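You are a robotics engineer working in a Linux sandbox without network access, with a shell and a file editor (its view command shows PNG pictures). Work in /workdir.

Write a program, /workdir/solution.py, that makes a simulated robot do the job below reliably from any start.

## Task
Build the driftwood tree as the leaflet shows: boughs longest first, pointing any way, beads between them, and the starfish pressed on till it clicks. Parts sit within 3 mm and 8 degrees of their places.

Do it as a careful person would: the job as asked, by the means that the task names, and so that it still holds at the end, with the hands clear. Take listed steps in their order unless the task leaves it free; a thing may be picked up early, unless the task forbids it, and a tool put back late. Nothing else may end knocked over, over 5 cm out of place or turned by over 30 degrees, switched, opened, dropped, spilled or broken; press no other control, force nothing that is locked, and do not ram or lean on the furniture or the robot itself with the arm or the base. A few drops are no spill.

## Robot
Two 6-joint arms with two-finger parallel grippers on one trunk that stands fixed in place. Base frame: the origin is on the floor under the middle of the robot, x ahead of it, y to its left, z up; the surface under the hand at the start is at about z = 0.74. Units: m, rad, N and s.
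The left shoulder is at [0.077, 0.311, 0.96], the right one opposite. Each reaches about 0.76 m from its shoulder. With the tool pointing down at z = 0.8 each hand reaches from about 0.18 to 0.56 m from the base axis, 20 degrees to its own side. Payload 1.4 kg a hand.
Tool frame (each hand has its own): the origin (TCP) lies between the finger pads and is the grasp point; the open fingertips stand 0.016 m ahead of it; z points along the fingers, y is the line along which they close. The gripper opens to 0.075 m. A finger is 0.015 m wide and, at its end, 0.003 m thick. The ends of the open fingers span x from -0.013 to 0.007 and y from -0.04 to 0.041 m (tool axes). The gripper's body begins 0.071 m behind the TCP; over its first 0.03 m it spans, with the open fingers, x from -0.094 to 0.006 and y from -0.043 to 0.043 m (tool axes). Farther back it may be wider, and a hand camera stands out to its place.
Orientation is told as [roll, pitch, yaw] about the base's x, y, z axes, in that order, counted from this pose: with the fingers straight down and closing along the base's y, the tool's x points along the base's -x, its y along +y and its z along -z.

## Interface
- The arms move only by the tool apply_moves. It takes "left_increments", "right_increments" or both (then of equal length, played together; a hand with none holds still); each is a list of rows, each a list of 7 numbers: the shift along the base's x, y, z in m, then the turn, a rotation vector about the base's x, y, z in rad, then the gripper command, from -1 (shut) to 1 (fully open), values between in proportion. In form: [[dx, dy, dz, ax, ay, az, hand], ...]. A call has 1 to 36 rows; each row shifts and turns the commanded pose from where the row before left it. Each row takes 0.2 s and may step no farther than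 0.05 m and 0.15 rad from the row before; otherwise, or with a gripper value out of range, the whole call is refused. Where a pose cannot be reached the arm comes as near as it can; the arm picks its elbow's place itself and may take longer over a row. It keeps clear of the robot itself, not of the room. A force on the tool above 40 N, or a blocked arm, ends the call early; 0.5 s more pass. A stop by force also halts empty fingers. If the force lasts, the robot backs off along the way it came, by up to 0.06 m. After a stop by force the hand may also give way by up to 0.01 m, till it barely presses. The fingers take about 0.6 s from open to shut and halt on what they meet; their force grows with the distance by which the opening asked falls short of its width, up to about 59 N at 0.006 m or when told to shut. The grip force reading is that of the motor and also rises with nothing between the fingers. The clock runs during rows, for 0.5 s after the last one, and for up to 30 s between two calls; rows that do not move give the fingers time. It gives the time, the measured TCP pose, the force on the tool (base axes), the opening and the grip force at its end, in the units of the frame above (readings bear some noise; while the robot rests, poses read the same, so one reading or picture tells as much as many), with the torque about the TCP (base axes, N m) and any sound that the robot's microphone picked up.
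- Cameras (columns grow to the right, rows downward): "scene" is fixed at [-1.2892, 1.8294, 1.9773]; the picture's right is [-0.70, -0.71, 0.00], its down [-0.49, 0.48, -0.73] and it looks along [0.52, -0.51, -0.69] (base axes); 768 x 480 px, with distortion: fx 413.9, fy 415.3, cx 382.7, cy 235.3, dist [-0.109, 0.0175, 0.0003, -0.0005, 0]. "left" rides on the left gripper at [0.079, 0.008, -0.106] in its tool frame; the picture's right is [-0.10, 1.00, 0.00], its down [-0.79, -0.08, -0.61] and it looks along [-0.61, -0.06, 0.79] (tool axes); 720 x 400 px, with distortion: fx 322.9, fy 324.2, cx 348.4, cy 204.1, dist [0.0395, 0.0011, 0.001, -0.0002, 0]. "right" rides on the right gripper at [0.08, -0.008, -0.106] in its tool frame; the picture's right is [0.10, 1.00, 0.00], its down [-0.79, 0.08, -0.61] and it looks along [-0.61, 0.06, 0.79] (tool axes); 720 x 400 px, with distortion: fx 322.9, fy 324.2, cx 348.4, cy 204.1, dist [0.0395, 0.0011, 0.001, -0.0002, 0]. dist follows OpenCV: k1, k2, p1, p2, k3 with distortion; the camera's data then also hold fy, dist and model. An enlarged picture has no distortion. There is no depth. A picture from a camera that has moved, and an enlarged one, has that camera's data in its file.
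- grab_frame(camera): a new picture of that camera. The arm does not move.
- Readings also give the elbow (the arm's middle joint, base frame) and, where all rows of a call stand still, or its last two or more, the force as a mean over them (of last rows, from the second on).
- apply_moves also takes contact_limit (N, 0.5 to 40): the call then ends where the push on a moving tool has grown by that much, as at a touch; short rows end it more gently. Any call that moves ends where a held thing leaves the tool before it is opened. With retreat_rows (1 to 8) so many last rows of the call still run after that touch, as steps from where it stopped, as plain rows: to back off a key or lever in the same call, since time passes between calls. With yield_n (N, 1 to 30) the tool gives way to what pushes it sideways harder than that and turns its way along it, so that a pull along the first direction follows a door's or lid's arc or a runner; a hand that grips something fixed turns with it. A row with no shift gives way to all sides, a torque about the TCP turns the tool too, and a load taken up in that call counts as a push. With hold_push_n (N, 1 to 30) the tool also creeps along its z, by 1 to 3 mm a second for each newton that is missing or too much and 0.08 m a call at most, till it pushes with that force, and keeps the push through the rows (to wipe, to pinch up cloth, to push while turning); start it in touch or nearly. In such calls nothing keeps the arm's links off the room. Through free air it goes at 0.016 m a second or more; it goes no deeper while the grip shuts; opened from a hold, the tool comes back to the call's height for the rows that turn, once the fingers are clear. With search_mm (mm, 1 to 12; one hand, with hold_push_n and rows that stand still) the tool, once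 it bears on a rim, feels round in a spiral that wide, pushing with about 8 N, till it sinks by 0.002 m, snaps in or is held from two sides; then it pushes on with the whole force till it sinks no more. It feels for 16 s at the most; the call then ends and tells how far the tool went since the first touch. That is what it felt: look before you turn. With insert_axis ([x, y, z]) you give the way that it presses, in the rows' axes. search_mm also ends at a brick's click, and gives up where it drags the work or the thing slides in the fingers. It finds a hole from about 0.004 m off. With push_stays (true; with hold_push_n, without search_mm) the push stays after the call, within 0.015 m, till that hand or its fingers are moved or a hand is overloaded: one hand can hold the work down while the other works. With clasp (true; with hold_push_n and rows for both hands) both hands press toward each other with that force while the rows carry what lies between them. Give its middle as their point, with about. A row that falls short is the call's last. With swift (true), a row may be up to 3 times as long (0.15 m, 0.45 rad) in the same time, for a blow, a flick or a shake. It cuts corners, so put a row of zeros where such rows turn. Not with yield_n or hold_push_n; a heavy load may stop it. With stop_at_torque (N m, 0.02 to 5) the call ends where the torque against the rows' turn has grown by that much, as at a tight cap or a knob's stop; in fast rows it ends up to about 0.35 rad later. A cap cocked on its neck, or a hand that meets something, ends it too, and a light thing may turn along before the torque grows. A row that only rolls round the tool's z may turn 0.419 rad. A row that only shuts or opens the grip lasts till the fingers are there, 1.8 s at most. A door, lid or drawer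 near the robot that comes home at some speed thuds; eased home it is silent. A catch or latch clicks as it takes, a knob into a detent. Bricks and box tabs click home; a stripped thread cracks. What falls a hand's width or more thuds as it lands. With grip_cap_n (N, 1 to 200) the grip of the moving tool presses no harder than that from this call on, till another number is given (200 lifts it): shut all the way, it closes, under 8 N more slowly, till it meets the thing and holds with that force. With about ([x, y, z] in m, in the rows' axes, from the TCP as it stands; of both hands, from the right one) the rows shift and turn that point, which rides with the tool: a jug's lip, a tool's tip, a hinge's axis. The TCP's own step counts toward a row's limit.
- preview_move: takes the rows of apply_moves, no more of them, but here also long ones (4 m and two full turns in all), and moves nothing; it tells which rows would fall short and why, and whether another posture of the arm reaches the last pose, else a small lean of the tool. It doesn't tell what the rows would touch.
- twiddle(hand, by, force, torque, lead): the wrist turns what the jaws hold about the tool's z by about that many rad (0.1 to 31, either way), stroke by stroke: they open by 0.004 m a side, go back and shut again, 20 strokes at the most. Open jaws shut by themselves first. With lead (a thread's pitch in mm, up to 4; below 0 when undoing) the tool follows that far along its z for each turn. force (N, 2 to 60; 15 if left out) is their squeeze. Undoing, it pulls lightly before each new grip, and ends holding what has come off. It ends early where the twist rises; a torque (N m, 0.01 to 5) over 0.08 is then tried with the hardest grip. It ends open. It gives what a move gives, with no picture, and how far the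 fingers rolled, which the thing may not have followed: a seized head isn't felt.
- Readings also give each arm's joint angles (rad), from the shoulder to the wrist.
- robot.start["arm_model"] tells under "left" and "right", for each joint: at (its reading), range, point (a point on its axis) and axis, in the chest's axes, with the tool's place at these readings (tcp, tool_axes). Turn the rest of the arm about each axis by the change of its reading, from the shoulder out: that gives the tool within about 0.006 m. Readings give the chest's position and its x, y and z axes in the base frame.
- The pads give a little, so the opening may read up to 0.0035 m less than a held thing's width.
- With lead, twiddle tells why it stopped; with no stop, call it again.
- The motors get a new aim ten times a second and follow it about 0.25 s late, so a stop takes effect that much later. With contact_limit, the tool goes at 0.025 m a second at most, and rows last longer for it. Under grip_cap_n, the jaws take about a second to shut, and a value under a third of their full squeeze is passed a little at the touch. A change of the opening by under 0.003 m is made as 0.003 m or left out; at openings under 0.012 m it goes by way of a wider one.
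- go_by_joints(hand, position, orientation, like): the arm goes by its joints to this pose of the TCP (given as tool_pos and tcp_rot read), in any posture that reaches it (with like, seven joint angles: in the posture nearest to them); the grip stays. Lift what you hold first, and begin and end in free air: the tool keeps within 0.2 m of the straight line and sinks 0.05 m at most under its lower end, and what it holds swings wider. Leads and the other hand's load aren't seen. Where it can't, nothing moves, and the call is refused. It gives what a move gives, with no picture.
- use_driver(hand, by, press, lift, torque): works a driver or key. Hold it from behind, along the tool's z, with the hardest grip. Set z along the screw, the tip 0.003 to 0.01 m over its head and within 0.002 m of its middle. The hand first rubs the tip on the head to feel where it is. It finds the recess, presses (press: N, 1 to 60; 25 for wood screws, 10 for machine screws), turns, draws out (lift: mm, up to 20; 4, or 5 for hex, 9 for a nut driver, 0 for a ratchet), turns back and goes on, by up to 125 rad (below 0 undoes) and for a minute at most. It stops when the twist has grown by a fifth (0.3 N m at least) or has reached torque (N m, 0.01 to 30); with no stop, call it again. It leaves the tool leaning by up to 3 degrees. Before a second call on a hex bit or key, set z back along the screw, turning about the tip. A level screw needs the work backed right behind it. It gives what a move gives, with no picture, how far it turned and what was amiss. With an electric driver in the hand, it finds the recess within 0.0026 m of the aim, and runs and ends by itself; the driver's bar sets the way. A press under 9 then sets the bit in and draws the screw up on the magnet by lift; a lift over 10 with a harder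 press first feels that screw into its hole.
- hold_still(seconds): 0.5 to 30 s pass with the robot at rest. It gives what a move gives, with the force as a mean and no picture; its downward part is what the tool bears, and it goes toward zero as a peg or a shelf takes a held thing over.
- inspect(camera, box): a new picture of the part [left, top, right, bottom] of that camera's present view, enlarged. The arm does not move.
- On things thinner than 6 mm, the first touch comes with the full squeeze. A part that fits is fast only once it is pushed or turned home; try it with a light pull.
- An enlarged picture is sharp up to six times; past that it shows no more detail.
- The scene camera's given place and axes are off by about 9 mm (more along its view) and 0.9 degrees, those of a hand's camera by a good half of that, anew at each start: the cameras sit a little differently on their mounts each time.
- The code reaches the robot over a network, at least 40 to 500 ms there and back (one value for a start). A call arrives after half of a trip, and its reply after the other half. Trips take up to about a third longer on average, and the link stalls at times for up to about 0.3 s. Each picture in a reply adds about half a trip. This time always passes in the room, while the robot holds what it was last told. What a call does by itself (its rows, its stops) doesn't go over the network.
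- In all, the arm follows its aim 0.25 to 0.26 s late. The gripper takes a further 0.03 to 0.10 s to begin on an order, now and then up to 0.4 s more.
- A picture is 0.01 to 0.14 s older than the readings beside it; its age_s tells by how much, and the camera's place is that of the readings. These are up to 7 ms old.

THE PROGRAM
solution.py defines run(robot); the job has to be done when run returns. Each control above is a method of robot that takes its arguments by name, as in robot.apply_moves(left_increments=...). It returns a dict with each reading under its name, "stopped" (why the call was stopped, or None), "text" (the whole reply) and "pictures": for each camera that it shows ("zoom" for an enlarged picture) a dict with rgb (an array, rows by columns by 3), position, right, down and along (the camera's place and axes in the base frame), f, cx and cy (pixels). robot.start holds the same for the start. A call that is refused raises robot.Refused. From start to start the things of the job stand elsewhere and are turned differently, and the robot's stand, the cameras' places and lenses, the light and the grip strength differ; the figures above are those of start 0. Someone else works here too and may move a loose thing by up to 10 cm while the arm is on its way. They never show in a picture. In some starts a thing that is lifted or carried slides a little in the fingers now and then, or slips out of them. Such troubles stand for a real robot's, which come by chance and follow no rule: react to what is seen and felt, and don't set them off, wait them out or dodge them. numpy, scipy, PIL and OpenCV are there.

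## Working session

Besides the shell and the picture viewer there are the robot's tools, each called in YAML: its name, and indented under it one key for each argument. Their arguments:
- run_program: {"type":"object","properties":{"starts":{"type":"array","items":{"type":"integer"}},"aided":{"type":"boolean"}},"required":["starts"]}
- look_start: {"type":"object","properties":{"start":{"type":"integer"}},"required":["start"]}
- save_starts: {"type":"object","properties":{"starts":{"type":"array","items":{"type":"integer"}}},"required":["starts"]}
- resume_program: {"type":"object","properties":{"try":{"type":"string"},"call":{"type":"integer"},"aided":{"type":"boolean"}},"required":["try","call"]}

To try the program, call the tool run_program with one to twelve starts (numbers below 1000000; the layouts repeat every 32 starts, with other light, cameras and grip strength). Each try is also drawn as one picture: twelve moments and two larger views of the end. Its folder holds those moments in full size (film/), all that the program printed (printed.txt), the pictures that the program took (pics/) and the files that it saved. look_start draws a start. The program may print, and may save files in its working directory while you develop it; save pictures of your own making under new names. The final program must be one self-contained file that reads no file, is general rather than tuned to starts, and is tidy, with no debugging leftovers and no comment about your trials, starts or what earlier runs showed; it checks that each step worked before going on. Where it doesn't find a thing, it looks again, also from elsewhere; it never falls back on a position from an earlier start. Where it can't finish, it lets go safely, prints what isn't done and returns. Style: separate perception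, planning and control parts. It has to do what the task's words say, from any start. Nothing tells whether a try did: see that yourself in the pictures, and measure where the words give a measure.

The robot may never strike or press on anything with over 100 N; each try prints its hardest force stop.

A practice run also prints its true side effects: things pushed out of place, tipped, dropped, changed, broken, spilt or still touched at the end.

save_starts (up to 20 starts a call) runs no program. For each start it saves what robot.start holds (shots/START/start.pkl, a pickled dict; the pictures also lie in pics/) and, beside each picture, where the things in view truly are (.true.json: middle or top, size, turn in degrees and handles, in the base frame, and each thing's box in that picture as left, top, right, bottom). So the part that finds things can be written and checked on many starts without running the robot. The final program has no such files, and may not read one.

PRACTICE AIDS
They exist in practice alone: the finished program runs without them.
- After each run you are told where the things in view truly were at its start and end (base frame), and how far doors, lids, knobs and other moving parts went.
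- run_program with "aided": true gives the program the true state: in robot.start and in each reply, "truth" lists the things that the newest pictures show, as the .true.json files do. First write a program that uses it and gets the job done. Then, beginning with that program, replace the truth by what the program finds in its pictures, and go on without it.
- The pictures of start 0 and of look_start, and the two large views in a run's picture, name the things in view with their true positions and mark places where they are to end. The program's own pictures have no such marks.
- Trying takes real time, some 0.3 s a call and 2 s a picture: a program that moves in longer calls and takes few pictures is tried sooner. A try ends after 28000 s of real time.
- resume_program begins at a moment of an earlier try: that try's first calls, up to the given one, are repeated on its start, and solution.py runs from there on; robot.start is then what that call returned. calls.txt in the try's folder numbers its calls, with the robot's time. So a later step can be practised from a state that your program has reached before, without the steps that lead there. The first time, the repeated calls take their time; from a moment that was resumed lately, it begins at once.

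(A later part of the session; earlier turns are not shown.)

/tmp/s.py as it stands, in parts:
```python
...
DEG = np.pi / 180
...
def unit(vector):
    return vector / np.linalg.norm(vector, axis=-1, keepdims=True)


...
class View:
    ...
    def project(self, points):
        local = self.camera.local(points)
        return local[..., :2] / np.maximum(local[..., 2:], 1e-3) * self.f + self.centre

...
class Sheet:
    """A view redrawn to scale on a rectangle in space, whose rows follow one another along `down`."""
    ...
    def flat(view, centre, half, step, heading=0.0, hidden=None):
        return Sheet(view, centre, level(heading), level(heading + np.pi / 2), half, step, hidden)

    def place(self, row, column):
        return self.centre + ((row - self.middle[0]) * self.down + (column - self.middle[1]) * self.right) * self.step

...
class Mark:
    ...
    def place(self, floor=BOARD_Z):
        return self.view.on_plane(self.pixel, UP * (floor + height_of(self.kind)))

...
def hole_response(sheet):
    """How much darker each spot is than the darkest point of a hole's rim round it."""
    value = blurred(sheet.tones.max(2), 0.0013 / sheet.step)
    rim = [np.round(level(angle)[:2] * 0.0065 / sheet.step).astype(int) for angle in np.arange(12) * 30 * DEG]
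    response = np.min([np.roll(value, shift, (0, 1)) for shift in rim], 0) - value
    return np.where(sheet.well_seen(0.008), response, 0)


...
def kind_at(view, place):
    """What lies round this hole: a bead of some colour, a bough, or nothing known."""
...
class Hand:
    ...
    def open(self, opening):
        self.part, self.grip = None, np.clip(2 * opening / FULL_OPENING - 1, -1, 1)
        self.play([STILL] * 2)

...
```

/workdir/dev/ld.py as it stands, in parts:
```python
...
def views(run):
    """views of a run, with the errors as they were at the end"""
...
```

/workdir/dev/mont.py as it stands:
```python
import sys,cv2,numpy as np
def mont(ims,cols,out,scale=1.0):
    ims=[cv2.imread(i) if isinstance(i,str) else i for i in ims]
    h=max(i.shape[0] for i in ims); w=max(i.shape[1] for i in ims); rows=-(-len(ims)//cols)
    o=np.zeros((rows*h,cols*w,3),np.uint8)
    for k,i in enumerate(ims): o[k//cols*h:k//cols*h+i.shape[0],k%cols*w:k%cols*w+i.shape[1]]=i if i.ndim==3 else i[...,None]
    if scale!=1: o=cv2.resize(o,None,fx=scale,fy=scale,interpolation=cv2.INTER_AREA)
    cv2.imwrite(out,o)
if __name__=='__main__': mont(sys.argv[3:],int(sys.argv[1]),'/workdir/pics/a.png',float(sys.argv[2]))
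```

```bash
cd /workdir; cat src/g_control.py src/h_scout.py
```

```text
# ======================================================================================
# Control
# ======================================================================================

GENTLE, BRISK = 0.002, 0.007  # by how much one row's step may differ from the step before
STILL = np.zeros(6)


def eased(poses, pace):
    """Poses along the same way, one for each row, whose steps grow and shrink smoothly."""
    shifts = [b.p - a.p for a, b in zip(poses, poses[1:])]
    spins = [turn_between(a.R, b.R) for a, b in zip(poses, poses[1:])]
    ends = np.cumsum([0] + [max(np.linalg.norm(shift), 0.25 * np.linalg.norm(spin), 1e-6) for shift, spin in zip(shifts, spins)])
    count = int(np.pi * max(np.sqrt(ends[-1] / 2 / pace), ends[-1] / 0.07)) + 1
    stations = np.interp(ends[-1] * (1 - np.cos(np.arange(1, count + 1) * np.pi / count)) / 2, ends, np.arange(len(ends)))
    pieces = np.minimum(stations.astype(int), len(shifts) - 1)
    return [Pose(poses[i].p + shifts[i] * share, turn(spins[i] * share) @ poses[i].R) for i, share in zip(pieces, stations - pieces)]


class Hand:
    """Moves one arm, works its fingers and takes its camera's pictures. Poses are true poses."""

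    def __init__(self, robot, side):
        self.robot, self.side = robot, side
        self.arm = Arm(robot.start, side)
        self.other = None
        self.grip = 1.0
        self.part = None
        self.held = None  # the pose of that part in the tool's frame
        self._note(robot.start)

    def _note(self, reply):
        self.reply, self.reading = reply, read_pose(reply, self.side)
        self.joints = np.array(reply[self.side + "_joint angles"])[Arm.JOINTS]
        self.opening = reply[self.side + "_gripper_width"]
        self.force = np.array(reply[self.side + "_contact_force"])

    @property
    def pose(self):
        return self.arm.true_pose(self.reading, self.joints)

    @property
    def shape(self):
        if self.part is None:
            return Shape(self.arm, self.opening)
        balls = self.part.balls()
        return Shape(self.arm, self.opening, [np.column_stack([self.held @ balls[:, :3], balls[:, 3]])])

    @property
    def mouth(self):
        """The lower end of the held part's hole, in the tool's frame."""
        return self.held @ (-UP * self.part.height)

    @property
    def emptied(self):
        """Whether the fingers have lost the part that they had."""
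        return self.part is not None and self.opening < 0.006

    def play(self, steps, **options):
        """Plays shifts and turns. Tells whether they ran to their end."""
        for first in range(0, len(steps), 36):
            rows = [[*map(float, step), float(self.grip)] for step in steps[first:first + 36]]
            reply = self.robot.apply_moves(**{self.side + "_increments": rows}, **options)
            self._note(reply)
            self.other._note(reply)
            for hand in (self, self.other):
                if hand.emptied:
                    raise Setback(f"the {hand.part.kind} has slipped out of the {hand.side} hand")
            if reply["stopped"]:
                return False
        return True

    def follow(self, *legs, pace=GENTLE, **options):
        """Goes through the poses of each leg, and comes softly to rest at its end."""
        start = self.pose
        here, steps = self.arm.reading_at(start), []
        for leg in legs:
            for pose in eased([start, *leg], pace):
                for there in here.way_to(self.arm.reading_at(pose), 0.048, 0.145):
                    steps.append(np.r_[there.p - here.p, turn_between(here.R, there.R)])
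                    here = there
            start = leg[-1]
        return self.play(steps + [STILL] * (1 if pace <= GENTLE else 3), **options)

    def move(self, goal, **options):
        return self.follow([goal], **options)

    def arrive(self, goal, tolerance, tries=4, **options):
        """Moves to `goal`, and takes up what the soft joints have left of the way."""
        for _ in range(tries):
            near = abs(goal.p - self.pose.p) < tolerance
            if near.all() and np.linalg.norm(turn_between(self.pose.R, goal.R)) < 1.2 * DEG:
                return
            if not self.move(goal.shifted(UP * (self.pose.p - goal.p) * near), **options):
                raise Setback(f"the {self.side} hand was stopped: {self.reply['stopped']}")

    def _bear_down(self, anchor, before, after):
        """Goes from one downward push to another. The joints give way under it, so they are aimed past their places,
        and what the tool has strayed sideways or turned from the reading `anchor` is taken up."""
        aims = [self.arm.chain(self.joints + self.arm.lag_under(self.joints, -UP * force))[0] for force in (before, after)]
        step = np.r_[aims[1].p - aims[0].p + (anchor.p - self.reading.p) * [1, 1, 0],
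                     turn_between(aims[0].R, aims[1].R) + turn_between(self.reading.R, anchor.R)]
        count = 3 + int(abs(after - before) / 5)
        return self.play([step / count] * count + [STILL] * 2)

    def press(self, force):
        """Presses down on what the tool rests on, and lets up again. Tells whether that has borne it, and whether it clicked."""
        anchor, push = self.reading, 0
        for higher in (3, 6, 8, 10, force):
            ran, push = self._bear_down(anchor, push, higher), higher
            borne = anchor.p[2] - self.reading.p[2] < 0.015 + 0.001 * push
            clicked = any(sound in self.reply["text"] for sound in ("click", "snap"))
            if clicked or not (ran and borne):
                break
        if ran:
            self._bear_down(anchor, push, 0)
        return borne, clicked

    def open(self, opening):
        self.part, self.grip = None, np.clip(2 * opening / FULL_OPENING - 1, -1, 1)
        self.play([STILL] * 2)

    def close_on(self, part, force):
        self.grip = -1.0
        self.play([STILL] * 2, grip_cap_n=force)
        self.part, self.held = part, self.pose.inverse() @ part.pose

    def look(self, points=None):
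        """A picture that takes in these points, or all that the camera sees."""
        low, high = np.zeros(2), self.arm.frame_size
        if points is not None:
            local = (self.pose @ self.arm.mount).local(points)
            pixels = local[:, :2] / np.maximum(local[:, 2:], 0.02) * self.arm.lens[0] + self.arm.lens[1:]
            low = np.clip(pixels.min(0), 0, self.arm.frame_size - [120, 66])
            high = np.clip(pixels.max(0), low + [120, 66], self.arm.frame_size)
        reply = self.robot.inspect(camera=self.side, box=[int(edge) for edge in (*low, *high)])
        view = View(reply["pictures"]["zoom"], self.arm, self.joints, self.opening)
        self.reading = view.reading
        return view


class Crew:
    """Takes the two hands through free air, one at a time."""

    def __init__(self, robot, bench):
        self.bench = bench
        self.hands = left, right = [Hand(robot, side) for side in SIDES]
        left.other, right.other = right, left
        self.arms = [hand.arm for hand in self.hands]

    def hand_of(self, arm):
        return self.hands[self.arms.index(arm)]

    def nearest_first(self, place):
        """The hands that are free."""
        return sorted((hand for hand in self.hands if hand.part is None), key=lambda hand: np.linalg.norm(place - hand.arm.shoulder))

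    def _travel(self, hand, goal):
        """Tells whether there was a free way."""
        blocks = hand.other.shape.blocks(hand.other.pose, 0.02)
        if clearance(hand.shape.at(goal), blocks) < 0.025:
            return False
        legs = plan_route(hand.shape, hand.pose, goal, blocks + self.bench.blocks(rod_margin=0.02))
        if legs and not hand.follow(*legs, pace=BRISK / 2 if hand.part else BRISK):
            raise Setback(f"the {hand.side} arm was stopped: {hand.reply['stopped']}")
        return bool(legs)

    def reach(self, hand, goal):
        """Takes a hand to `goal` if there is a way. The other one makes room if it has to and is free."""
        return self._travel(hand, goal) or (hand.other.part is None and self._travel(hand.other, rest_pose(hand.other.side))
                                            and self._travel(hand, goal))

    def go(self, hand, goal):
        if not self.reach(hand, goal):
            raise Setback(f"the {hand.side} hand has no free way")

    def park(self, hand):
        if np.linalg.norm(hand.pose.p - rest_pose(hand.side).p) > 0.02:
            self.go(hand, rest_pose(hand.side))

    def look_at(self, hand, target, half, heading, elevation, distance):
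        """A view of the box round `target`; None if the hand cannot get to a place for it."""
        blocks = self.bench.blocks(rod_margin=0.02) + (hand.other.shape.blocks(hand.other.pose, 0.04) if hand.other.part else [])
        pose = viewpoint(hand.arm, target, heading, elevation, distance, blocks)
        if pose is None or not self.reach(hand, pose):
            return None
        return hand.look(corners(target, half))


# ======================================================================================
# Looking about
# ======================================================================================

def outward(hand):
    return 1 if hand.side == "left" else -1


def ahead_of(hand, place):
    return bearing(place - hand.arm.shoulder)


class Scout:
    """Takes the hands' cameras to where they show what has to be known, and keeps the bench up to date."""

    def __init__(self, crew):
        self.crew, self.bench = crew, crew.bench

    def survey(self):
        """Looks over the table with both hands, and learns the arms' errors from what they see."""
        bench, calibration = self.bench, Calibration(self.crew.arms)
        for hand in self.crew.hands:
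            views = self._overview(hand)
            calibration.fit_mount(hand.arm, views)
            for view in views:
                calibration.add(view)
        stone = find_stone(list(calibration.marks))
        if stone is None:
            raise Setback("the stand is not to be seen")
        bench.put_stand(stone)
        for hand in self.crew.hands:
            self._survey_side(hand, calibration)
        calibration.fit(calibration.arms, ((0.014, 0.06), (0.006, 0.0)))
        self._place_rod(calibration.rod_tips)
        star = find_star([view for view in calibration.marks if view.f < 1000])
        bench.parts = [] if star is None else [Part("star", star, floor_under(star))]
        for view, marks in sorted(calibration.marks.items(), key=lambda item: -item[0].f):
            bench.note(view, marks)
        for part in bench.parts[star is not None:]:
            part.find_floor()
        bench.parts = [part for part in bench.parts if part.kind == "star" or len(part.marks) > 1 and part.floor <= BOARD_Z]

    @staticmethod
    def _overview(hand):
        sense, views = outward(hand), []
        for x, y, z, heading, pitch in ((0.25, 0.33, 1.02, 22, 6), (0.25, 0.22, 1.02, 0, 4), (0.28, 0.25, 1.05, -28, 14),
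                                        (0.31, 0.3, 1.05, -4, 24), (0.27, 0.38, 1.03, 5, 12)):
            goal = Pose(np.array([x, sense * y, z]), tool_axes(sense * heading * DEG, pitch * DEG))
            hand.follow(joint_way(hand.arm, hand.pose, goal), pace=BRISK)
            views.append(hand.look())
        return views

    def _survey_side(self, hand, calibration):
        sense, bench = outward(hand), self.bench
        places = [mark.place() for marks in calibration.marks.values() for mark in marks]
        own, opposite = (np.median([place for place in places if way * (place - bench.tip)[1] > 0]
                                   or [np.array([bench.tip[0], bench.tip[1] + way * 0.22, BOARD_Z])], 0) for way in (sense, -sense))
        for x, y, heading, elevation, distance in ((-0.05, 0, 0, 70, 0.29), (0.03, 0.04, -25, 52, 0.27), (0.06, 0, 0, 50, 0.24),
                                                   (0.03, -0.03, 28, 50, 0.27), (-0.02, 0, 0, 30, 0.22), (-0.07, -0.1, -35, 50, 0.27)):
            calibration.add(self.crew.look_at(hand, own + [x, sense * y, 0], [0.12, 0.16, 0.005], sense * heading * DEG, elevation * DEG, distance))
        calibration.fit([hand.arm], ((0.014, 0.06), (0.008, 0.02)))
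        stone = find_stone([view for view in calibration.marks if view.arm is hand.arm])
        if stone is not None:
            bench.put_stand(stone)
        target = opposite + [-0.03, sense * 0.04, 0]
        for elevation, distance in ((52, 0.27), (32, 0.22)):
            calibration.add(self.crew.look_at(hand, target, [0.11, 0.13, 0.005], ahead_of(hand, target), elevation * DEG, distance))
        calibration.rod_tips += self._rod_tip_marks(hand)
        calibration.fit([hand.arm], ((0.01, 0.03), (0.008, 0.0)))
        self.crew.park(hand)

    # ---- loose parts ----

    def sight(self, part, view):
        """Updates a part from a close view, and tells whether that shows it."""
        if view is not None and part.kind == "star":
            return part.refit(view)
        return view is not None and part in self.bench.note(view, find_marks(view, part.pose.p, (0.14, 0.14)))

    def look_down_on(self, hand, part, heading, elevation=58 * DEG):
        half = part.length / 2 + 0.03 if part.kind == "bough" else 0.06
        return self.crew.look_at(hand, part.pose.p, [half, half, 0.005], heading, elevation, 0.2)

    def examine(self, part):
        """Looks at a part from several sides till its place is certain, and forgets it if it is not there."""
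        for hand in self.crew.nearest_first(part.pose.p):
            views = (self.look_down_on(hand, part, ahead_of(hand, part.pose.p) + swing * DEG, elevation * DEG)
                     for swing, elevation in ((0, 58), (-30, 36), (30, 36), (-65, 40), (65, 40)))
            (self._place_star if part.kind == "star" else self._place_hole)(part, filter(None, views))
            if part.certain:
                return
        self.bench.parts.remove(part)

    @staticmethod
    def _place_star(part, views):
        pose = find_star(list(itertools.islice(views, 3)), part.pose.p, (0.07, 0.07))
        part.certain = pose is not None
        if part.certain:
            part.pose, part.floor = pose, floor_under(pose)

    def _place_hole(self, part, views):
        part.marks = []
        for count, view in enumerate(views, 1):
            self.sight(part, view)
            part.find_floor()
            if count >= 3 and part.certain or count >= 2 and not part.marks:
                return

    def search(self, hint, found):
        """Looks over the table from `hint` outward till `found` tells that it is enough."""
        grid = [WORK_MIDDLE + [x, y, 0] for x in (-0.15, 0.0, 0.15) for y in np.arange(-3, 4) * 0.17]
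        spots = [np.array([*hint[:2], BOARD_Z])] + sorted(grid, key=lambda spot: np.linalg.norm((spot - hint)[:2]))
        tours = [(index + 4 * rank, spot, rank) for index, spot in enumerate(spots) for rank in (0, 1, 2)]
        for _, spot, rank in sorted(tours, key=lambda tour: tour[0]):
            hands = self.crew.nearest_first(spot)
            hand = hands[-1] if rank == 1 and np.linalg.norm((spot - hands[-1].arm.shoulder)[:2]) < 0.68 else hands[0]
            heading = ahead_of(hand, spot) + outward(hand) * (0, -20, 35)[rank] * DEG
            view = self.crew.look_at(hand, spot, [0.13, 0.15, 0.005], heading, (62, 50, 45)[rank] * DEG, 0.26)
            if view is None:
                continue
            shown = self.bench.note(view, find_marks(view, spot, (0.2, 0.22)))
            star = find_star([view], spot, (0.2, 0.22)) if self.bench.next_kind == "star" else None
            if star is not None:
                shown.append(Part("star", star, floor_under(star)))
                self.bench.parts.append(shown[-1])
            for part in shown:
                if not part.certain:
                    self.examine(part)
            if found():
                return True
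        return False

    # ---- the rod ----

    def _rod_tip_marks(self, hand):
        tip, marks = self.bench.tip, []
        for swing, elevation in ((-45, 22), (-30, -22), (25, -22)):
            view = self.crew.look_at(hand, tip, [0.045] * 3, ahead_of(hand, tip) + outward(hand) * swing * DEG, elevation * DEG, 0.24)
            pixel = view and find_rod_tip(view, tip, 0.035, self.bench.bare_shaft)
            if pixel is not None:
                marks.append(Mark(view, pixel, "rod"))
        return marks

    def _place_rod(self, marks):
        tip = agreed_rod_tip(marks)
        'L' in globals() and L('rod', tip, [round(mark.miss(tip) * 1e3, 1) for mark in marks if tip is not None])  # DEV
        if tip is None:
            raise Setback("the rod is not to be seen")
        self.bench.put_stand(tip)
        self.bench.tip_certain = True

    def locate_rod(self):
        """Finds the stand anew, for it may have been moved."""
        views, place = [], self.bench.rod(STONE_Z)
        for hand in self.crew.hands:
            views.append(self.crew.look_at(hand, place, [0.2, 0.22, 0.005], ahead_of(hand, place), 55 * DEG, 0.38))
            self.crew.park(hand)
        stone = find_stone(list(filter(None, views))) if any(views) else None
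        if stone is not None and np.linalg.norm((stone - place)[:2]) > 0.025:
            self.bench.put_stand(stone)
        self._place_rod([mark for hand in self.crew.hands for mark in self._rod_tip_marks(hand)])

    def star_on_rod(self, hand, star):
        """Tells whether a view shows the starfish on the rod, and then refines its pose."""
        view = self.crew.look_at(hand, star.pose.p, [0.05] * 3, ahead_of(hand, star.pose.p), -20 * DEG, 0.22)
        pose = view and find_upright_star(view, star.pose)
        star.pose = pose or star.pose
        return pose is not None

    def stack_reaches(self, hand, expected, tolerance):
        """Whether the parts on the rod are seen to reach up to this height."""
        tip = self.bench.tip
        low = min(expected + 0.008, tip[2] - ROD_CONE - 0.008)
        high = min(expected + 0.04, tip[2] - ROD_CONE)
        grain = bearing([part for part in self.bench.tree if part.kind == "bough"][-1].pose.R[:, 0])
        ways = [(eye, ahead_of(eye, tip) + swing * DEG) for eye in (hand, hand.other) for swing in (0, 25, -25, 45, -45)]
        votes = []
        for eye, heading in sorted(ways, key=lambda way: abs(np.sin(way[1] - grain)) < 0.55):
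            view = self.crew.look_at(eye, self.bench.rod(expected + 0.005), [0.025, 0.025, 0.035], heading, 28 * DEG, 0.22)
            sight = view and RodSight(view, tip, low, high, 0.012)
            if sight and sight.found:
                top = sight.foot(expected - 0.028)
                L('stack', len(self.bench.tree), round((top - expected) * 1e3, 1)); tr()  # DEV
                votes.append(top > expected - tolerance)
                if votes in ([True], [False, False]) or len(votes) == 3:
                    break
        return bool(votes) and votes[-1]

    def _gauge(self, hand):
        """What the other hand sees, from below, of the rod's tip and of the hole over it:
        directions, and how far along them the hole is from where it is thought to be."""
        tip, watcher = self.bench.tip, hand.other
        way = hand.pose @ hand.mouth - tip
        view = watcher.look(np.vstack([corners(tip, [0.025] * 3), corners(hand.pose @ hand.held.p, [hand.part.height] * 3)]))
        tip_pixel = find_rod_tip(view, tip, 0.02, self.bench.bare_shaft)
        if tip_pixel is None:
            return []
        seen_tip = view.on_plane(tip_pixel, tip, view.rays(tip_pixel))
        pixel = find_slanted_hole(view, seen_tip + way, 0.016)
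        if pixel is None:
            return []
        right = unit(np.cross(view.rays(pixel), UP))
        measures = [(axis, axis @ (view.camera.p - seen_tip - way)) for axis in (right, 0.6 * np.cross(right, view.rays(pixel)))]
        _V[-1]['dots']=[(pixel,(0,0,255)),(tip_pixel,(255,0,0))]; L('  gauge',watcher.side,'hd %.0f'%(bearing(view.rays(pixel))/DEG),'tip off',((seen_tip-tip)*1e3).round(1),'way',(way*1e3).round(1),'m %.1f %.1f'%(measures[0][1]*1e3,measures[1][1]*1e3/.6))  # DEV
        return measures

    def gauge(self, hand):
        """Learns from two sides where the hole of the part that hovers over the rod is."""
        watcher, measures = hand.other, []
        posts = watch_posts(watcher.arm, self.bench.tip, self.bench.blocks(rod_margin=0.02) + hand.shape.blocks(hand.pose, 0.05))
        posts = sorted(posts, key=lambda post: abs(abs(wrap(facing(post) - facing(hand.pose))) - 85 * DEG))[:8]
        posts.sort(key=facing)
        if posts and np.linalg.norm(posts[-1].p - watcher.pose.p) < np.linalg.norm(posts[0].p - watcher.pose.p):
            posts.reverse()
        for index in (0, -1, 1, -2, 2, -3)[:len(posts)]:
            if np.linalg.norm(posts[index].p - watcher.pose.p) > 0.02 and not self.crew.reach(watcher, posts[index]):
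                continue
            new = self._gauge(hand)
            for earlier in measures:
                error = solve_offset(earlier + new)
                if error is not None:
                    hand.held = hand.held.shifted(error @ hand.pose.R)
                    return
            measures.append(new)
        self.bench.tip_certain = False
        raise Setback(f"the {hand.part.kind}'s hole and the rod are not to be seen together")
```

```bash
cd /workdir; cat src/i_job.py; cat dev/log.py dev/fake.py dev/ld.py dev/s.sh dev/v.py dev/build.sh dev/sub.py
```

```text
# ======================================================================================
# The job
# ======================================================================================

TRIES = 10  # for each step
PRESSES = (19, 24, 30)  # the forces with which the starfish is pressed, one after the other
GOOD_GRIPS = {"bough": (0.018, 0.03), "star": (0.03, 0.044), "bead": (0.0203, 0.027)}  # openings at which a part is well held


class Builder:
    def __init__(self, robot):
        self.mishaps = (Setback, robot.Refused, np.linalg.LinAlgError)
        self.bench = Bench()
        self.crew = Crew(robot, self.bench)
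        self.scout = Scout(self.crew)
        self.last_seen = WORK_MIDDLE  # where a part that has gone missing was last
        self.surveyed = self.clicked = False

    # ---- choosing a part ----

    def choose(self):
        """A plan for the next part, or for one that has to be moved first."""
        bench = self.bench
        for part in bench.wanted():
            if not part.certain:
                self.scout.examine(part)
        if not bench.wanted() and not self.scout.search(self.last_seen, bench.wanted):
            raise Setback(f"the next {bench.next_kind} is not to be found")
        plan = plan_next(self.crew.arms, bench)
        if plan is None:
            places = np.array([part.pose.p for part in bench.wanted()])
            for part in [part for part in bench.parts if np.linalg.norm(places - part.pose.p, axis=1).min() < 0.12]:
                self.scout.examine(part)
            raise Setback(f"the next {bench.next_kind} cannot be taken as it lies")
        if not plan.part.certain:
            self.scout.examine(plan.part)
            return self.choose()
        return plan

    # ---- taking it, and laying it down ----

    def confirm(self, part, view):
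        self.last_seen = part.pose.p
        if not self.scout.sight(part, view):
            part.certain = False
            raise Setback(f"the {part.kind} is not where it was")

    def take(self, hand, plan):
        bench, part, grasp = self.bench, plan.part, plan.grasp
        hand.open(approach_opening(part))
        part.marks = []
        view = (self.scout.look_down_on(hand, part, facing(part.pose @ grasp))
                or self.scout.look_down_on(hand, part, ahead_of(hand, part.pose.p)))
        if view is not None:
            self.confirm(part, view)
        self.crew.go(hand, before_grasp(part.pose @ grasp))
        self.confirm(part, hand.look(corners(part.pose.p, [0.045, 0.045, 0.008])))
        is_due = part in bench.wanted() or not plan.on_rod
        if not (is_due and can_reach(hand.arm, part, part.pose, grasp, shrunk(bench.blocks([part]), 0.002))):
            raise Setback(f"the {part.kind} does not lie as it seemed")
        tool = part.pose @ grasp
        part.certain = False
        hand.arrive(tool.shifted(UP * 0.022), np.array([0.0015, 0.0015, 0.006]), 3)
        hand.arrive(tool, 0.001, 3, contact_limit=8)
        hand.close_on(part, 60 if part.kind == "bough" else 20)
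        hand.held = Pose(hand.held.p * [1, 0, 1], hand.held.R)
        least, most = GOOD_GRIPS.get(part.kind, GOOD_GRIPS["bead"])
        if not least < hand.opening < most:
            hand.open(approach_opening(part))
            raise Setback(f"the fingers have no good grip on the {part.kind}")
        bench.parts.remove(part)
        if part.kind == "bough":
            bench.vacated.append((part.pose.p - UP * part.height, bearing(part.pose.R[:, 0])))
        hand.move(hand.pose.shifted(UP * APPROACH))

    def lay_down(self, hand, goal):
        part, tool = hand.part, goal @ hand.held.inverse()
        self.crew.go(hand, tool.shifted(UP * APPROACH))
        hand.arrive(tool.shifted(UP * 0.015), np.array([0.003, 0.003, 0.006]), 2)
        hand.move(tool.shifted(-UP * 0.002), contact_limit=5)
        part.pose, part.floor = goal, floor_under(goal) if part.kind == "star" else goal.p[2] - part.height
        self.bench.parts.append(part)
        hand.open(approach_opening(part))
        hand.move(before_grasp(hand.pose))

    # ---- on the rod ----

    def line_up(self, hand, axes):
        """Moves the held part till its hole is just over the rod's tip. Gives the tool's pose at which the two would meet."""
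        tip = self.bench.tip
        for attempt in range(6):
            self.scout.gauge(hand)
            offset = hand.pose @ hand.mouth - tip
            L('offset', offset * 1e3); tr()  # DEV
            meeting = Pose.placing(hand.mouth, tip, axes)
            if np.linalg.norm(offset[:2]) < 0.0013 + 0.0002 * attempt and 0.002 < offset[2] < 2 * HOVER:
                return meeting
            hand.arrive(meeting.shifted(UP * HOVER), np.array([0.0007, 0.0007, 0.004]), 2)
        raise Setback(f"the {hand.part.kind} cannot be lined up with the rod")

    @staticmethod
    def lower(hand, goal):
        """Tells whether the hand has got down to `goal`. If not, it no longer pushes."""
        ran = hand.move(goal, contact_limit=6, pace=GENTLE / 2)
        lag = hand.pose.p - goal.p
        L('lower', lag * 1e3)  # DEV
        if ran and np.linalg.norm(lag) > 0.009:
            hand.move(hand.pose.shifted(UP * lag[2]))
        return np.linalg.norm(lag) <= 0.009

    def thread(self, hand, goal):
        bench, part, grasp = self.bench, hand.part, hand.held.inverse()
        meeting = Pose.placing(hand.mouth, bench.tip, (goal @ grasp).R)
        fall = free_fall(hand.arm, part, grasp, goal, bench, bench.blocks())
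        self.crew.go(hand, meeting.shifted(UP * 3 * HOVER))
        for _ in range(2):
            hand.arrive(meeting.shifted(UP * 1.5 * HOVER), np.array([0.002, 0.002, 0.004]), 2)
            meeting = self.line_up(hand, meeting.R)
            if self.lower(hand, meeting.shifted(-UP * ENTRY)):
                break
        else:
            hand.arrive(meeting.shifted(UP * 2 * HOVER), 0.004)
            raise Setback(f"the {part.kind} does not go on the rod")
        self.crew.park(hand.other)
        depth = max(bench.tip[2] - (goal.p[2] - part.height) - fall, ENTRY)
        for stage in np.linspace(ENTRY, depth, int((depth - ENTRY) / 0.04 + 1.95))[1:]:
            if not self.lower(hand, meeting.shifted(-UP * stage)):
                break
        self.let_go(hand)

    def is_on_rod(self, hand):
        mouth = hand.pose @ hand.mouth
        return np.linalg.norm((mouth - self.bench.tip)[:2]) < 0.02 and mouth[2] < self.bench.tip[2] - 0.006

    def let_go(self, hand):
        """Opens the fingers, and sees whether what they had has become a part of the tree or where else it is."""
        bench, part, pose = self.bench, hand.part, hand.pose @ hand.held
        self.last_seen = pose.p
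        hand.open(approach_opening(part))
        hand.move(hand.pose.shifted(-hand.pose.R[:, 2] * 0.05))
        if np.linalg.norm((pose.p - bench.tip)[:2]) < 0.03:
            seat = ROD_TOP - STAR_SEAT if part.kind == "star" else bench.seat
            part.pose = Pose(bench.rod(seat + part.height), turn(UP * bearing(pose.R[:, 0])))
            bench.tree.append(part)
            if part.kind == "star" or self.scout.stack_reaches(hand, bench.seat, part.height / 2):
                return
            bench.tree.pop()
        count = sum(other.kind == part.kind for other in bench.parts)
        self.scout.search(pose.p, lambda: sum(other.kind == part.kind for other in bench.parts) > count)

    def press_star(self):
        """Presses on the starfish's shoulders, harder each time, till it clicks."""
        bench, star = self.bench, self.bench.tree[-1]
        hand = self.crew.hand_of(plan_press(self.crew.arms, star, bench.blocks([star]))[0])
        self.crew.park(hand.other)
        seen = self.scout.star_on_rod(hand, star)
        tool = plan_press([hand.arm], star, bench.blocks([star]))[1]
        above, tolerance = tool.shifted(UP * 0.012), np.array([0.001, 0.001, 0.005])
        hand.open(STRADDLE)
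        self.crew.go(hand, before_press(tool))
        hand.arrive(above, tolerance, 3)
        for force in PRESSES:
            hand.move(tool.shifted(-UP * 0.004))
            borne, self.clicked = hand.press(force)
            L('press', force, borne, self.clicked)  # DEV
            hand.arrive(above, tolerance * [3, 3, 1], 3)
            if self.clicked or not borne:
                break
        hand.move(before_press(tool))
        if not (self.clicked or borne or seen):
            bench.tree.pop()
        if not self.clicked:
            raise Setback("the starfish has not clicked home")

    # ---- the whole ----

    def free_hands(self):
        """Puts down what the hands still hold after a setback."""
        for hand in self.crew.hands:
            if hand.part and (hand.emptied or self.is_on_rod(hand)):
                self.let_go(hand)
            elif hand.part:
                self.lay_down(hand, hand.part.pose)
            elif hand.pose.p[2] < BOARD_Z + APPROACH:
                hand.move(hand.pose.shifted(UP * APPROACH))

    def step(self):
        self.free_hands()
        if not self.surveyed:
            self.scout.survey()
            self.surveyed = True
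            self.bench.sort_boughs(); inventory(self); save(self)  # DEV
        elif len(self.bench.tree) == len(ORDER):
            self.press_star()
        elif not self.bench.tip_certain:
            self.scout.locate_rod()
        else:
            plan = self.choose()
            L('plan', len(self.bench.tree), plan.part.kind, '%.3f' % plan.part.length, plan.part.pose.p, plan.arm.side, plan.on_rod, plan.grasp.p)  # DEV
            hand = self.crew.hand_of(plan.arm)
            self.take(hand, plan)
            (self.thread if plan.on_rod else self.lay_down)(hand, plan.goal)

    def attempt(self, action):
        try:
            action()
        except self.mishaps as mishap:
            print(f"With {len(self.bench.tree)} parts on the rod: {mishap}.")
            L('SETBACK', mishap)  # DEV

    def build(self):
        tries = collections.Counter()
        while not self.clicked and tries[len(self.bench.tree)] < TRIES:
            tries[len(self.bench.tree)] += 1
            self.attempt(self.step)

    def clear_away(self):
        self.attempt(self.free_hands)
        for hand in self.crew.hands if self.bench.tip is not None else ():
            self.attempt(functools.partial(self.crew.park, hand))


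def run(robot):
    builder = Builder(robot)
    builder.build()
    builder.clear_away()
    if builder.clicked:
        print("The tree is built, and the starfish has clicked home.")
    else:
        print("Not done:", *(f"{kind}," for kind in ORDER[len(builder.bench.tree):]), "pressing the starfish home.")


# ---- development tail ----
import pickle, sys, time, traceback
np.set_printoptions(linewidth=220, suppress=True, precision=4)
_V = []; _LOG = open('log.txt', 'w'); _N = [0]; _T0 = time.process_time()
def L(*a): print('[%d]' % _N[0], *a, file=_LOG, flush=True)
def _who(k=2):
    f = sys._getframe(k); o = []
    while f and len(o) < 5:
        if f.f_code.co_name not in ('<listcomp>', '<genexpr>', '<lambda>'): o.append(f.f_code.co_name)
        f = f.f_back
    return o
class _Rec:
    def __init__(s, r): s.r = r; s.start = r.start; s.Refused = r.Refused; s.last = None
    def __getattr__(s, n):
        def f(**kw):
            r = getattr(s.r, n)(**kw); _N[0] += 1; s.last = r
            if n == 'apply_moves':
                k = 'left' if 'left_increments' in kw else 'right'; rows = np.array(kw[k + '_increments'])
                odd = [l[:170] for l in r['text'].split('\n') if not l.startswith(('stops so far', 'clock', 'left_', 'right_', 'chest', 'left joints', 'right joints', 'truth')) and l.strip()]
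                L(' mv', k[0], len(rows), '/'.join(w for w in _who() if w not in ('play', 'follow', 'move'))[:40], 'd', (rows[:, :3].sum(0) * 1e3).round(1), 'p', r[k + '_tool_pos'], 'F', r[k + '_contact_force'], 'w', r[k + '_gripper_width'], r[k + '_gripper_force'], *odd)
            return r
        return f
_look = Hand.look
def _lk(self, points=None):
    v = _look(self, points); r = self.robot.last; v.n = len(_V)
    _V.append(dict(side=self.side, who=_who(), call=_N[0], pic={a: b for a, b in r['pictures']['zoom'].items() if a != 'rgb'}, joints=v.joints, opening=v.opening, errors=self.arm.errors.copy(), arm=self.arm, truth=r.get('truth'), points=points))
    L(' pic', v.n, self.side[0], '/'.join(_who()[:3]))
    return v
Hand.look = _lk
import types
_m = types.ModuleType('sol'); sys.modules['sol'] = _m
for _k, _v in list(globals().items()):
    if isinstance(_v, type) and _v.__module__ == Pose.__module__ and _v is not Pose: _v.__module__ = 'sol'; setattr(_m, _k, _v)
Pose.__module__ = 'sol'; _m.Pose = Pose
class _P(pickle.Pickler):
    def persistent_id(s, o): return 'robot' if isinstance(o, _Rec) else None
def save(b):
    m = b.mishaps; b.mishaps = None
    with open('state_%d.pkl' % _N[0], 'wb') as f: _P(f).dump(b)
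    b.mishaps = m
    L('saved', _N[0])
def load(robot, path):
    u = pickle.Unpickler(open(path, 'rb')); u.persistent_load = lambda k: robot
    _N[0] = int(path.rsplit('_', 1)[1][:-4]); b = u.load(); robot.last = robot.start
    b.mishaps = (Setback, robot.Refused, np.linalg.LinAlgError)
    for h in b.crew.hands: h._note(robot.start)
    return b
def inventory(b):
    L('tip', b.bench.tip)
    for p in b.bench.parts: L('  ', p.kind, p.pose.p, '%.0f' % (bearing(p.pose.R[:, 0]) / DEG), 'floor %.4f' % p.floor, len(p.marks), '%.3f' % p.length, (np.array(p.reaches) * 2e3).round())
_run = globals().get('run')
def run(robot):
    rec = _Rec(robot); extra = {}
    try: (globals().get('dev_run') or _run)(rec)
    except Exception: L(traceback.format_exc()); print(traceback.format_exc()[-700:])
    st = dict(robot.start); st['pictures'] = {k: {a: (b if a != 'rgb' else np.zeros(b.shape[:2] + (0,))) for a, b in v.items()} for k, v in st.get('pictures', {}).items()}
    pickle.dump(dict(start=st, views=_V), open('log.pkl', 'wb')); L('cpu', time.process_time() - _T0)
def tr():
    T = _V[-1]['truth'] or []
    L('   truth', *[(t['name'].split()[-1], t['centre'], t['yaw'], t['tilt']) for t in T if t['centre'][2] > 0.765 and (t['centre'][2] >= max(u['centre'][2] for u in T if 'stand' not in u['name']) or 'stand' in t['name'] and t['tilt'])])

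def fake_tree(b):
    for k in range(15):
        p=Part(ORDER[k],None,length=BOUGH_LENGTHS[k//2] if k%2==0 else .03); p.pose=Pose(b.bench.rod(b.bench.seat+p.height),turn(UP*(-.4+.8*(k%3==0)))); b.bench.tree.append(p)
def st():
    for t in _V[-1]['truth'] or []:
        if 'star' in t['name'] or 'stand' in t['name']: L('   truth',t['name'][:5],t['centre'],t['yaw'],t['tilt'])
def pose_s(p): return '%s z%s x%s'%(p.p.round(4),p.R[:,2].round(3),p.R[:,0].round(2))
import pickle,glob,sys,os
sys.path.insert(0,'/workdir/dev')
for _f in sorted(glob.glob('/workdir/src/*.py')): exec(compile(open(_f).read(),_f,'exec'))
from mont import mont
np.set_printoptions(linewidth=200,suppress=True,precision=4)
STARTS=[0,2,3,4,5,6,9,11,14,16,17,19]
def load(s):
    run=f'/workdir/runs/009_start{s}'; d=pickle.load(open(run+'/log.pkl','rb')); files=sorted(glob.glob(run+'/pics/*zoom.png'))
    arms={k:Arm(d['start'],k) for k in SIDES}; V=[]
    for f,v in zip(files,d['views']):
        w=View(dict(v['pic'],rgb=cv2.imread(f)[...,::-1].copy()),arms[v['side']],v['joints'],v['opening']); w.tag=v['tag']; w.side=v['side']; w.truth=v['truth']; w.box=v['box']; w.other=v['other']; V.append(w)
    return d,arms,V
def bgr(v): return np.ascontiguousarray(v.rgb[...,::-1])
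def loadgt(s):
    d,arms,V=load(s); G=pickle.load(open('/workdir/dev/gtcal.pkl','rb'))
    for k in SIDES: arms[k].errors=np.r_[G[s,k],np.zeros(len(arms[k].errors)-12)]
    for v in V: v.update()
    return d,arms,V
def runload(run,final=True):
    run=run if '/' in run else '/workdir/runs/'+run
    d=pickle.load(open(run+'/log.pkl','rb')); files=sorted(glob.glob(run+'/pics/*zoom.png'),key=lambda f:int(os.path.basename(f).split('_')[0]))[-len(d['views']):]
    arms={k:Arm(d['start'],k) for k in SIDES}; V=[]
    for v in d['views']:
        if final and len(v['errors'])==len(Arm.ERROR_SPREAD): arms[v['side']].errors=v['errors'].copy()
    for i,(f,v) in enumerate(zip(files,d['views'])):
        w=View(dict(v['pic'],rgb=cv2.imread(f)[...,::-1].copy()),arms[v['side']],v['joints'],v['opening']); w.n=i
        for k in('who','side','truth','call','points'): setattr(w,k,v[k])
        V.append(w)
    return d,arms,V
def dot(im,p,c=(0,0,255),r=3,t=None):
    q=tuple(int(round(x)) for x in np.clip(p,-1e4,1e4)); cv2.circle(im,q,r,c,1)
    if t: cv2.putText(im,str(t),(q[0]+6,q[1]-4),0,.45,c,1)

import types
_m = types.ModuleType('sol'); sys.modules['sol'] = _m
for _k, _v in list(globals().items()):
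    if isinstance(_v, type): setattr(_m, _k, _v)
def views(run):
    """views of a run, with the errors as they were at the end"""
    run=run if '/' in run else '/workdir/runs/'+run
    d=pickle.load(open(run+'/log.pkl','rb')); files=sorted(glob.glob(run+'/pics/*zoom.png'),key=lambda f:int(os.path.basename(f).split('_')[0]))[-len(d['views']):]; V=[]
    for i,(f,v) in enumerate(zip(files,d['views'])):
        w=View(dict(v['pic'],rgb=cv2.imread(f)[...,::-1].copy()),v['arm'],v['joints'],v['opening']); w.n=i
        for k in v:
            if k not in ('pic','arm','joints','opening'): setattr(w,k,v[k])
        V.append(w)
    return V
def state(path):
    u = pickle.Unpickler(open(path if path[0]=='/' else '/workdir/runs/'+path, 'rb')); u.persistent_load = lambda k: None
    return u.load()
#!/bin/bash
# s.sh RUN [from call] [to call]: the log without moves and pictures, but with stops and sounds
awk -v a=${2:-0} -v b=${3:-99999} '{n=substr($1,2)+0; if ($1 !~ /^\[/ || (n>=a && n<=b)) print}' /workdir/runs/$1/log.txt | grep -v " pic " | awk '!/ mv / || /stopped|heard|left the/' | cut -c1-${W:-210}
exec(open('/workdir/dev/ld.py').read())
V=views(sys.argv[1]); cols=int(sys.argv[2]); sc=float(sys.argv[3]); I=eval(sys.argv[4]) if len(sys.argv)>4 else range(len(V)); ims=[]
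for i in I:
    im=bgr(V[i]).copy()
    for p,c in getattr(V[i],'dots',[]): dot(im,p,c,4)
    cv2.putText(im,'%d %s %s'%(i,V[i].side[0],V[i].who[0]),(5,20),0,.7,(0,0,255),2); ims.append(im)
mont(ims,cols,'/workdir/pics/a.png',sc)
#!/bin/bash
# build.sh [dev files...]: src + dev files -> solution.py; without dev files the lines marked DEV are left out
cd /workdir
if [ $# -eq 0 ]; then cat src/*.py | grep -v '# DEV$' > solution.py; else cat src/*.py "$@" > solution.py; fi
python3 -m py_compile solution.py && wc -l solution.py
import os; os.chdir('/workdir')
def sub(path, old, new):
    path='src/'+[f for f in sorted(os.listdir('src')) if f.startswith(path)][0] if '/' not in path else path
    s=open(path).read(); assert s.count(old)==1,(path,old,s.count(old)); open(path,'w').write(s.replace(old,new))
```

```bash
cd /workdir; W=170 dev/s.sh 030_start9 60 620 | grep -v "gauge\|score\|truth\|lower\|offset" | head -90; grep " pic " runs/030_start9/log.txt | awk '{n=substr($1,2)+0; if (n>=460 && n<=480) print}'
```

```text
[66] rod [0.4604 0.1957 0.985 ] [np.float64(0.4), np.float64(0.4), np.float64(0.3), np.float64(0.4), np.float64(0.9)]
[66] tip [0.4604 0.1957 0.985 ]
[66]    star [0.3334 0.0642 0.7466] -149 floor 0.7400 0 0.030 []
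[66]    green [0.3554 0.4294 0.76  ] 0 floor 0.7480 3 0.030 []
[66]    white [0.361  0.3655 0.76  ] 0 floor 0.7480 8 0.030 []
[66]    teal [0.3669 0.4861 0.76  ] 0 floor 0.7480 5 0.030 []
[66]    white [0.4208 0.4787 0.76  ] 0 floor 0.7480 5 0.030 []
[66]    teal [0.4349 0.3604 0.76  ] 0 floor 0.7480 10 0.030 []
[66]    bough [0.5083 0.3309 0.762 ] 10 floor 0.7480 12 0.067 [59. 74. 65. 65. 63. 75. 63. 68. 61. 71. 61. 70.]
[66]    green [ 0.394  -0.0293  0.76  ] 0 floor 0.7480 12 0.030 []
[66]    teal [ 0.4077 -0.0722  0.76  ] 0 floor 0.7480 12 0.030 []
[66]    bough [ 0.5277 -0.0781  0.762 ] 1 floor 0.7480 9 0.124 [131. 127. 132. 123. 134. 115. 133.]
[66]    bough [0.5369 0.0386 0.762 ] 3 floor 0.7480 9 0.086 [ 85.  98.  94.  85. 103.  85.  96.  96.  83.  96.]
[66]    bough [ 0.5149 -0.0214  0.762 ] 6 floor 0.7480 8 0.143 [149. 143. 155. 143. 151. 143. 152. 141. 151.]
[66]    white [0.3546 0.4294 0.76  ] 0 floor 0.7480 3 0.030 []
[66]    bough [0.464  0.5315 0.762 ] -11 floor 0.7480 8 0.181 [183. 175. 169.]
[66]    bough [0.4746 0.4133 0.762 ] -9 floor 0.7480 10 0.162 [145. 148. 159. 157. 155. 147. 143. 173. 151. 106. 149. 153. 157. 147.]
[66]    bough [0.5102 0.4667 0.762 ] -7 floor 0.7480 10 0.105 [ 97.  99.  95. 106.  99. 115.  97.]
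[66]    bough [0.4741 0.3294 0.754 ] 8 floor 0.7400 7 0.143 [143. 137. 149. 143. 107. 143.  93.]
[66]    bough [ 0.4865 -0.1392  0.762 ] 5 floor 0.7480 7 0.200 [195.]
[66]    white [0.309  0.0687 0.76  ] 0 floor 0.7480 3 0.030 []
[66]    white [0.3647 0.0702 0.76  ] 0 floor 0.7480 2 0.030 []
[66]    white [0.321  0.0884 0.76  ] 0 floor 0.7480 2 0.030 []
[66] saved 66
[66] plan 0 bough 0.200 [ 0.4865 -0.1392  0.762 ] left True [-0.0478 -0.      0.0042]
[103] stack 1 -2.2
[103] plan 1 teal 0.030 [0.3669 0.4861 0.76  ] left True [-0.005  -0.003   0.0062]
[125]  mv l 2 open/let_go/thread/step d [0. 0. 0.] p [0.4562, 0.1942, 0.9067] F [0.6, 0.3, 0.9] w 0.0444 0.0 heard: thud
[128] stack 2 -3.4
[128] plan 2 bough 0.181 [0.464  0.5315 0.762 ] left True [-0.0478 -0.      0.0042]
[162] stack 3 -2.2
[162] plan 3 teal 0.030 [0.4349 0.3604 0.76  ] left True [-0.0034 -0.0047  0.0062]
[191] stack 4 -2.8
[191] plan 4 bough 0.162 [0.4745 0.4135 0.762 ] left True [-0.038  -0.      0.0038]
[196] SETBACK the bough does not lie as it seemed
[212] plan 4 bough 0.162 [0.4748 0.414  0.762 ] left True [-0.038  -0.      0.0038]
[242] stack 5 -2.6
[242] plan 5 teal 0.030 [ 0.4077 -0.0722  0.76  ] left True [-0.004   0.0043  0.0062]
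[267] stack 6 -2.8
[267] plan 6 bough 0.143 [ 0.5145 -0.0213  0.762 ] left True [-0.0478 -0.      0.0042]
[296] stack 7 -2.0
[296] plan 7 green 0.030 [0.3548 0.4301 0.76  ] left True [-0.0053 -0.0024  0.0062]
[322] stack 8 -3.0
[322] plan 8 bough 0.124 [ 0.5271 -0.0778  0.762 ] left True [-0.01   -0.      0.0038]
[349] stack 9 -3.0
[349] plan 9 green 0.030 [ 0.3944 -0.0288  0.76  ] left True [-0.0042  0.0041  0.0062]
[372] stack 10 -3.2
[372] plan 10 bough 0.105 [0.5102 0.4669 0.762 ] left True [-0.0088 -0.      0.0042]
[405] stack 11 -3.0
[464] plan 11 white 0.030 [0.3605 0.3658 0.76  ] left True [-0.0057 -0.0012  0.0062]
[469] SETBACK the white is not where it was
[511] plan 11 white 0.030 [0.3604 0.3661 0.76  ] left True [-0.0057 -0.0013  0.0062]
[516] SETBACK the white is not where it was
[547] plan 11 white 0.030 [0.4208 0.4789 0.76  ] left True [-0.0055  0.0019  0.0062]
[552] SETBACK the white is not where it was
[462]  pic 136 r look_at/look_down_on/_place_hole
[464]  pic 137 r look_at/look_down_on/_place_hole
[467]  pic 138 l look_at/look_down_on/take
[469]  pic 139 l take/step/attempt
[471]  pic 140 l look_at/look_down_on/_place_hole
[473]  pic 141 l look_at/look_down_on/_place_hole
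[475]  pic 142 l look_at/look_down_on/_place_hole
[478]  pic 143 l look_at/look_down_on/_place_hole
[480]  pic 144 l look_at/look_down_on/_place_hole
```

```bash
cd /workdir; python3 dev/v.py 030_start9 3 0.7 "[138,139,140,141,20,12]"
```

```text
(no output)
```

View /workdir/pics/a.png

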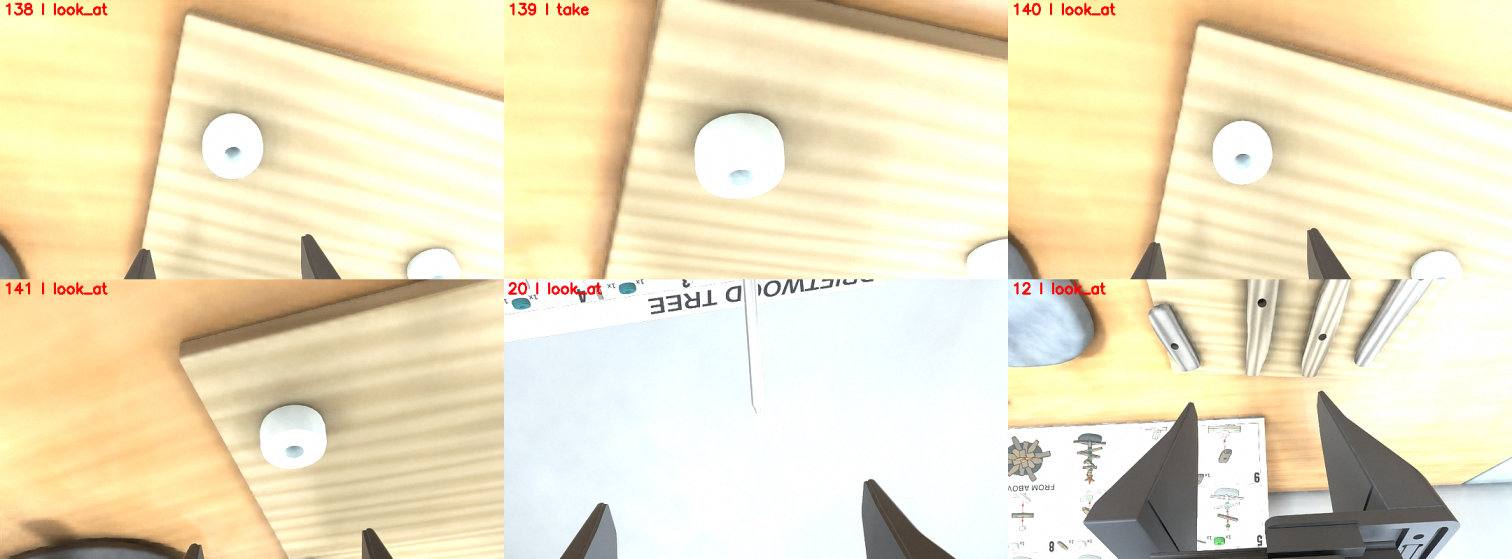

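```bash
cd /workdir; cat > dev/t30.py <<'E'
exec(open('/workdir/dev/ld.py').read())
V=views('030_start9')
for i in (138,139,140,141,142,143,144):
    v=V[i]; sh=Sheet.flat(v,np.array([.3605,.3658,.762]),(.02,.02),.001)
    r=hole_response(sh); k=np.unravel_index(r.argmax(),r.shape); p=sh.place(*k); px=v.project(p).round().astype(int)
    px2=v.project(p+[.0075,0,0]).round().astype(int)
    print(i,'%.2f'%r.max(),p,kind_at(v,p),v.rgb[px[1],px[0]],v.rgb[px2[1],px2[0]],'elev %.0f'%(np.arcsin(unit(v.camera.p-p)[2])/DEG))
E
python3 dev/t30.py; ls runs/009_start0; ls shots | head -30; ls runs/030_start9/pics | head -5
```

```text
138 0.30 [0.3585 0.3648 0.762 ] white [144 160 165] [255 255 255] elev 59
139 0.08 [0.3555 0.3658 0.762 ] white [180 204 210] [255 255 255] elev 34
140 0.26 [0.3585 0.3648 0.762 ] white [147 165 172] [255 255 255] elev 58
141 0.20 [0.3575 0.3678 0.762 ] white [164 185 190] [255 254 254] elev 36
142 0.12 [0.3585 0.3618 0.762 ] white [169 192 199] [254 254 255] elev 36
calls.txt
film
film.png
log.pkl
pics
printed.txt
solution.py
0
1
10
11
12
13
14
15
16
17
18
19
2
3
4
5
6
7
8
9
000_left.json
000_left.png
000_right.json
000_right.png
000_scene.jsonTraceback (most recent call last):
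  File "/workdir/dev/t30.py", line 7, in <module>
    print(i,'%.2f'%r.max(),p,kind_at(v,p),v.rgb[px[1],px[0]],v.rgb[px2[1],px2[0]],'elev %.0f'%(np.arcsin(unit(v.camera.p-p)[2])/DEG))
                                          ~~~~~^^^^^^^^^^^^^
IndexError: index -1842 is out of bounds for axis 0 with size 399
```

save_starts:
  starts: [32,33,34,35,36,37,38,39,40,41,42,43,44,45,46,47,48,49,50,51]

```text
shots/32: start.pkl, pics/000_scene.true.json, pics/000_right.true.json, pics/000_left.true.json
shots/33: start.pkl, pics/000_scene.true.json, pics/000_right.true.json, pics/000_left.true.json
shots/34: start.pkl, pics/000_scene.true.json, pics/000_right.true.json, pics/000_left.true.json
shots/35: start.pkl, pics/000_scene.true.json, pics/000_right.true.json, pics/000_left.true.json
shots/36: start.pkl, pics/000_scene.true.json, pics/000_right.true.json, pics/000_left.true.json
shots/37: start.pkl, pics/000_scene.true.json, pics/000_right.true.json, pics/000_left.true.json
shots/38: start.pkl, pics/000_scene.true.json, pics/000_right.true.json, pics/000_left.true.json
shots/39: start.pkl, pics/000_scene.true.json, pics/000_right.true.json, pics/000_left.true.json
shots/40: start.pkl, pics/000_scene.true.json, pics/000_right.true.json, pics/000_left.true.json
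shots/41: start.pkl, pics/000_scene.true.json, pics/000_right.true.json, pics/000_left.true.json
shots/42: start.pkl, pics/000_scene.true.json, pics/000_right.true.json, pics/000_left.true.json
shots/43: start.pkl, pics/000_scene.true.json, pics/000_right.true.json, pics/000_left.true.json
shots/44: start.pkl, pics/000_scene.true.json, pics/000_right.true.json, pics/000_left.true.json
shots/45: start.pkl, pics/000_scene.true.json, pics/000_right.true.json, pics/000_left.true.json
shots/46: start.pkl, pics/000_scene.true.json, pics/000_right.true.json, pics/000_left.true.json
shots/47: start.pkl, pics/000_scene.true.json, pics/000_right.true.json, pics/000_left.true.json
shots/48: start.pkl, pics/000_scene.true.json, pics/000_right.true.json, pics/000_left.true.json
shots/49: start.pkl, pics/000_scene.true.json, pics/000_right.true.json, pics/000_left.true.json
shots/50: start.pkl, pics/000_scene.true.json, pics/000_right.true.json, pics/000_left.true.json
shots/51: start.pkl, pics/000_scene.true.json, pics/000_right.true.json, pics/000_left.true.json
```

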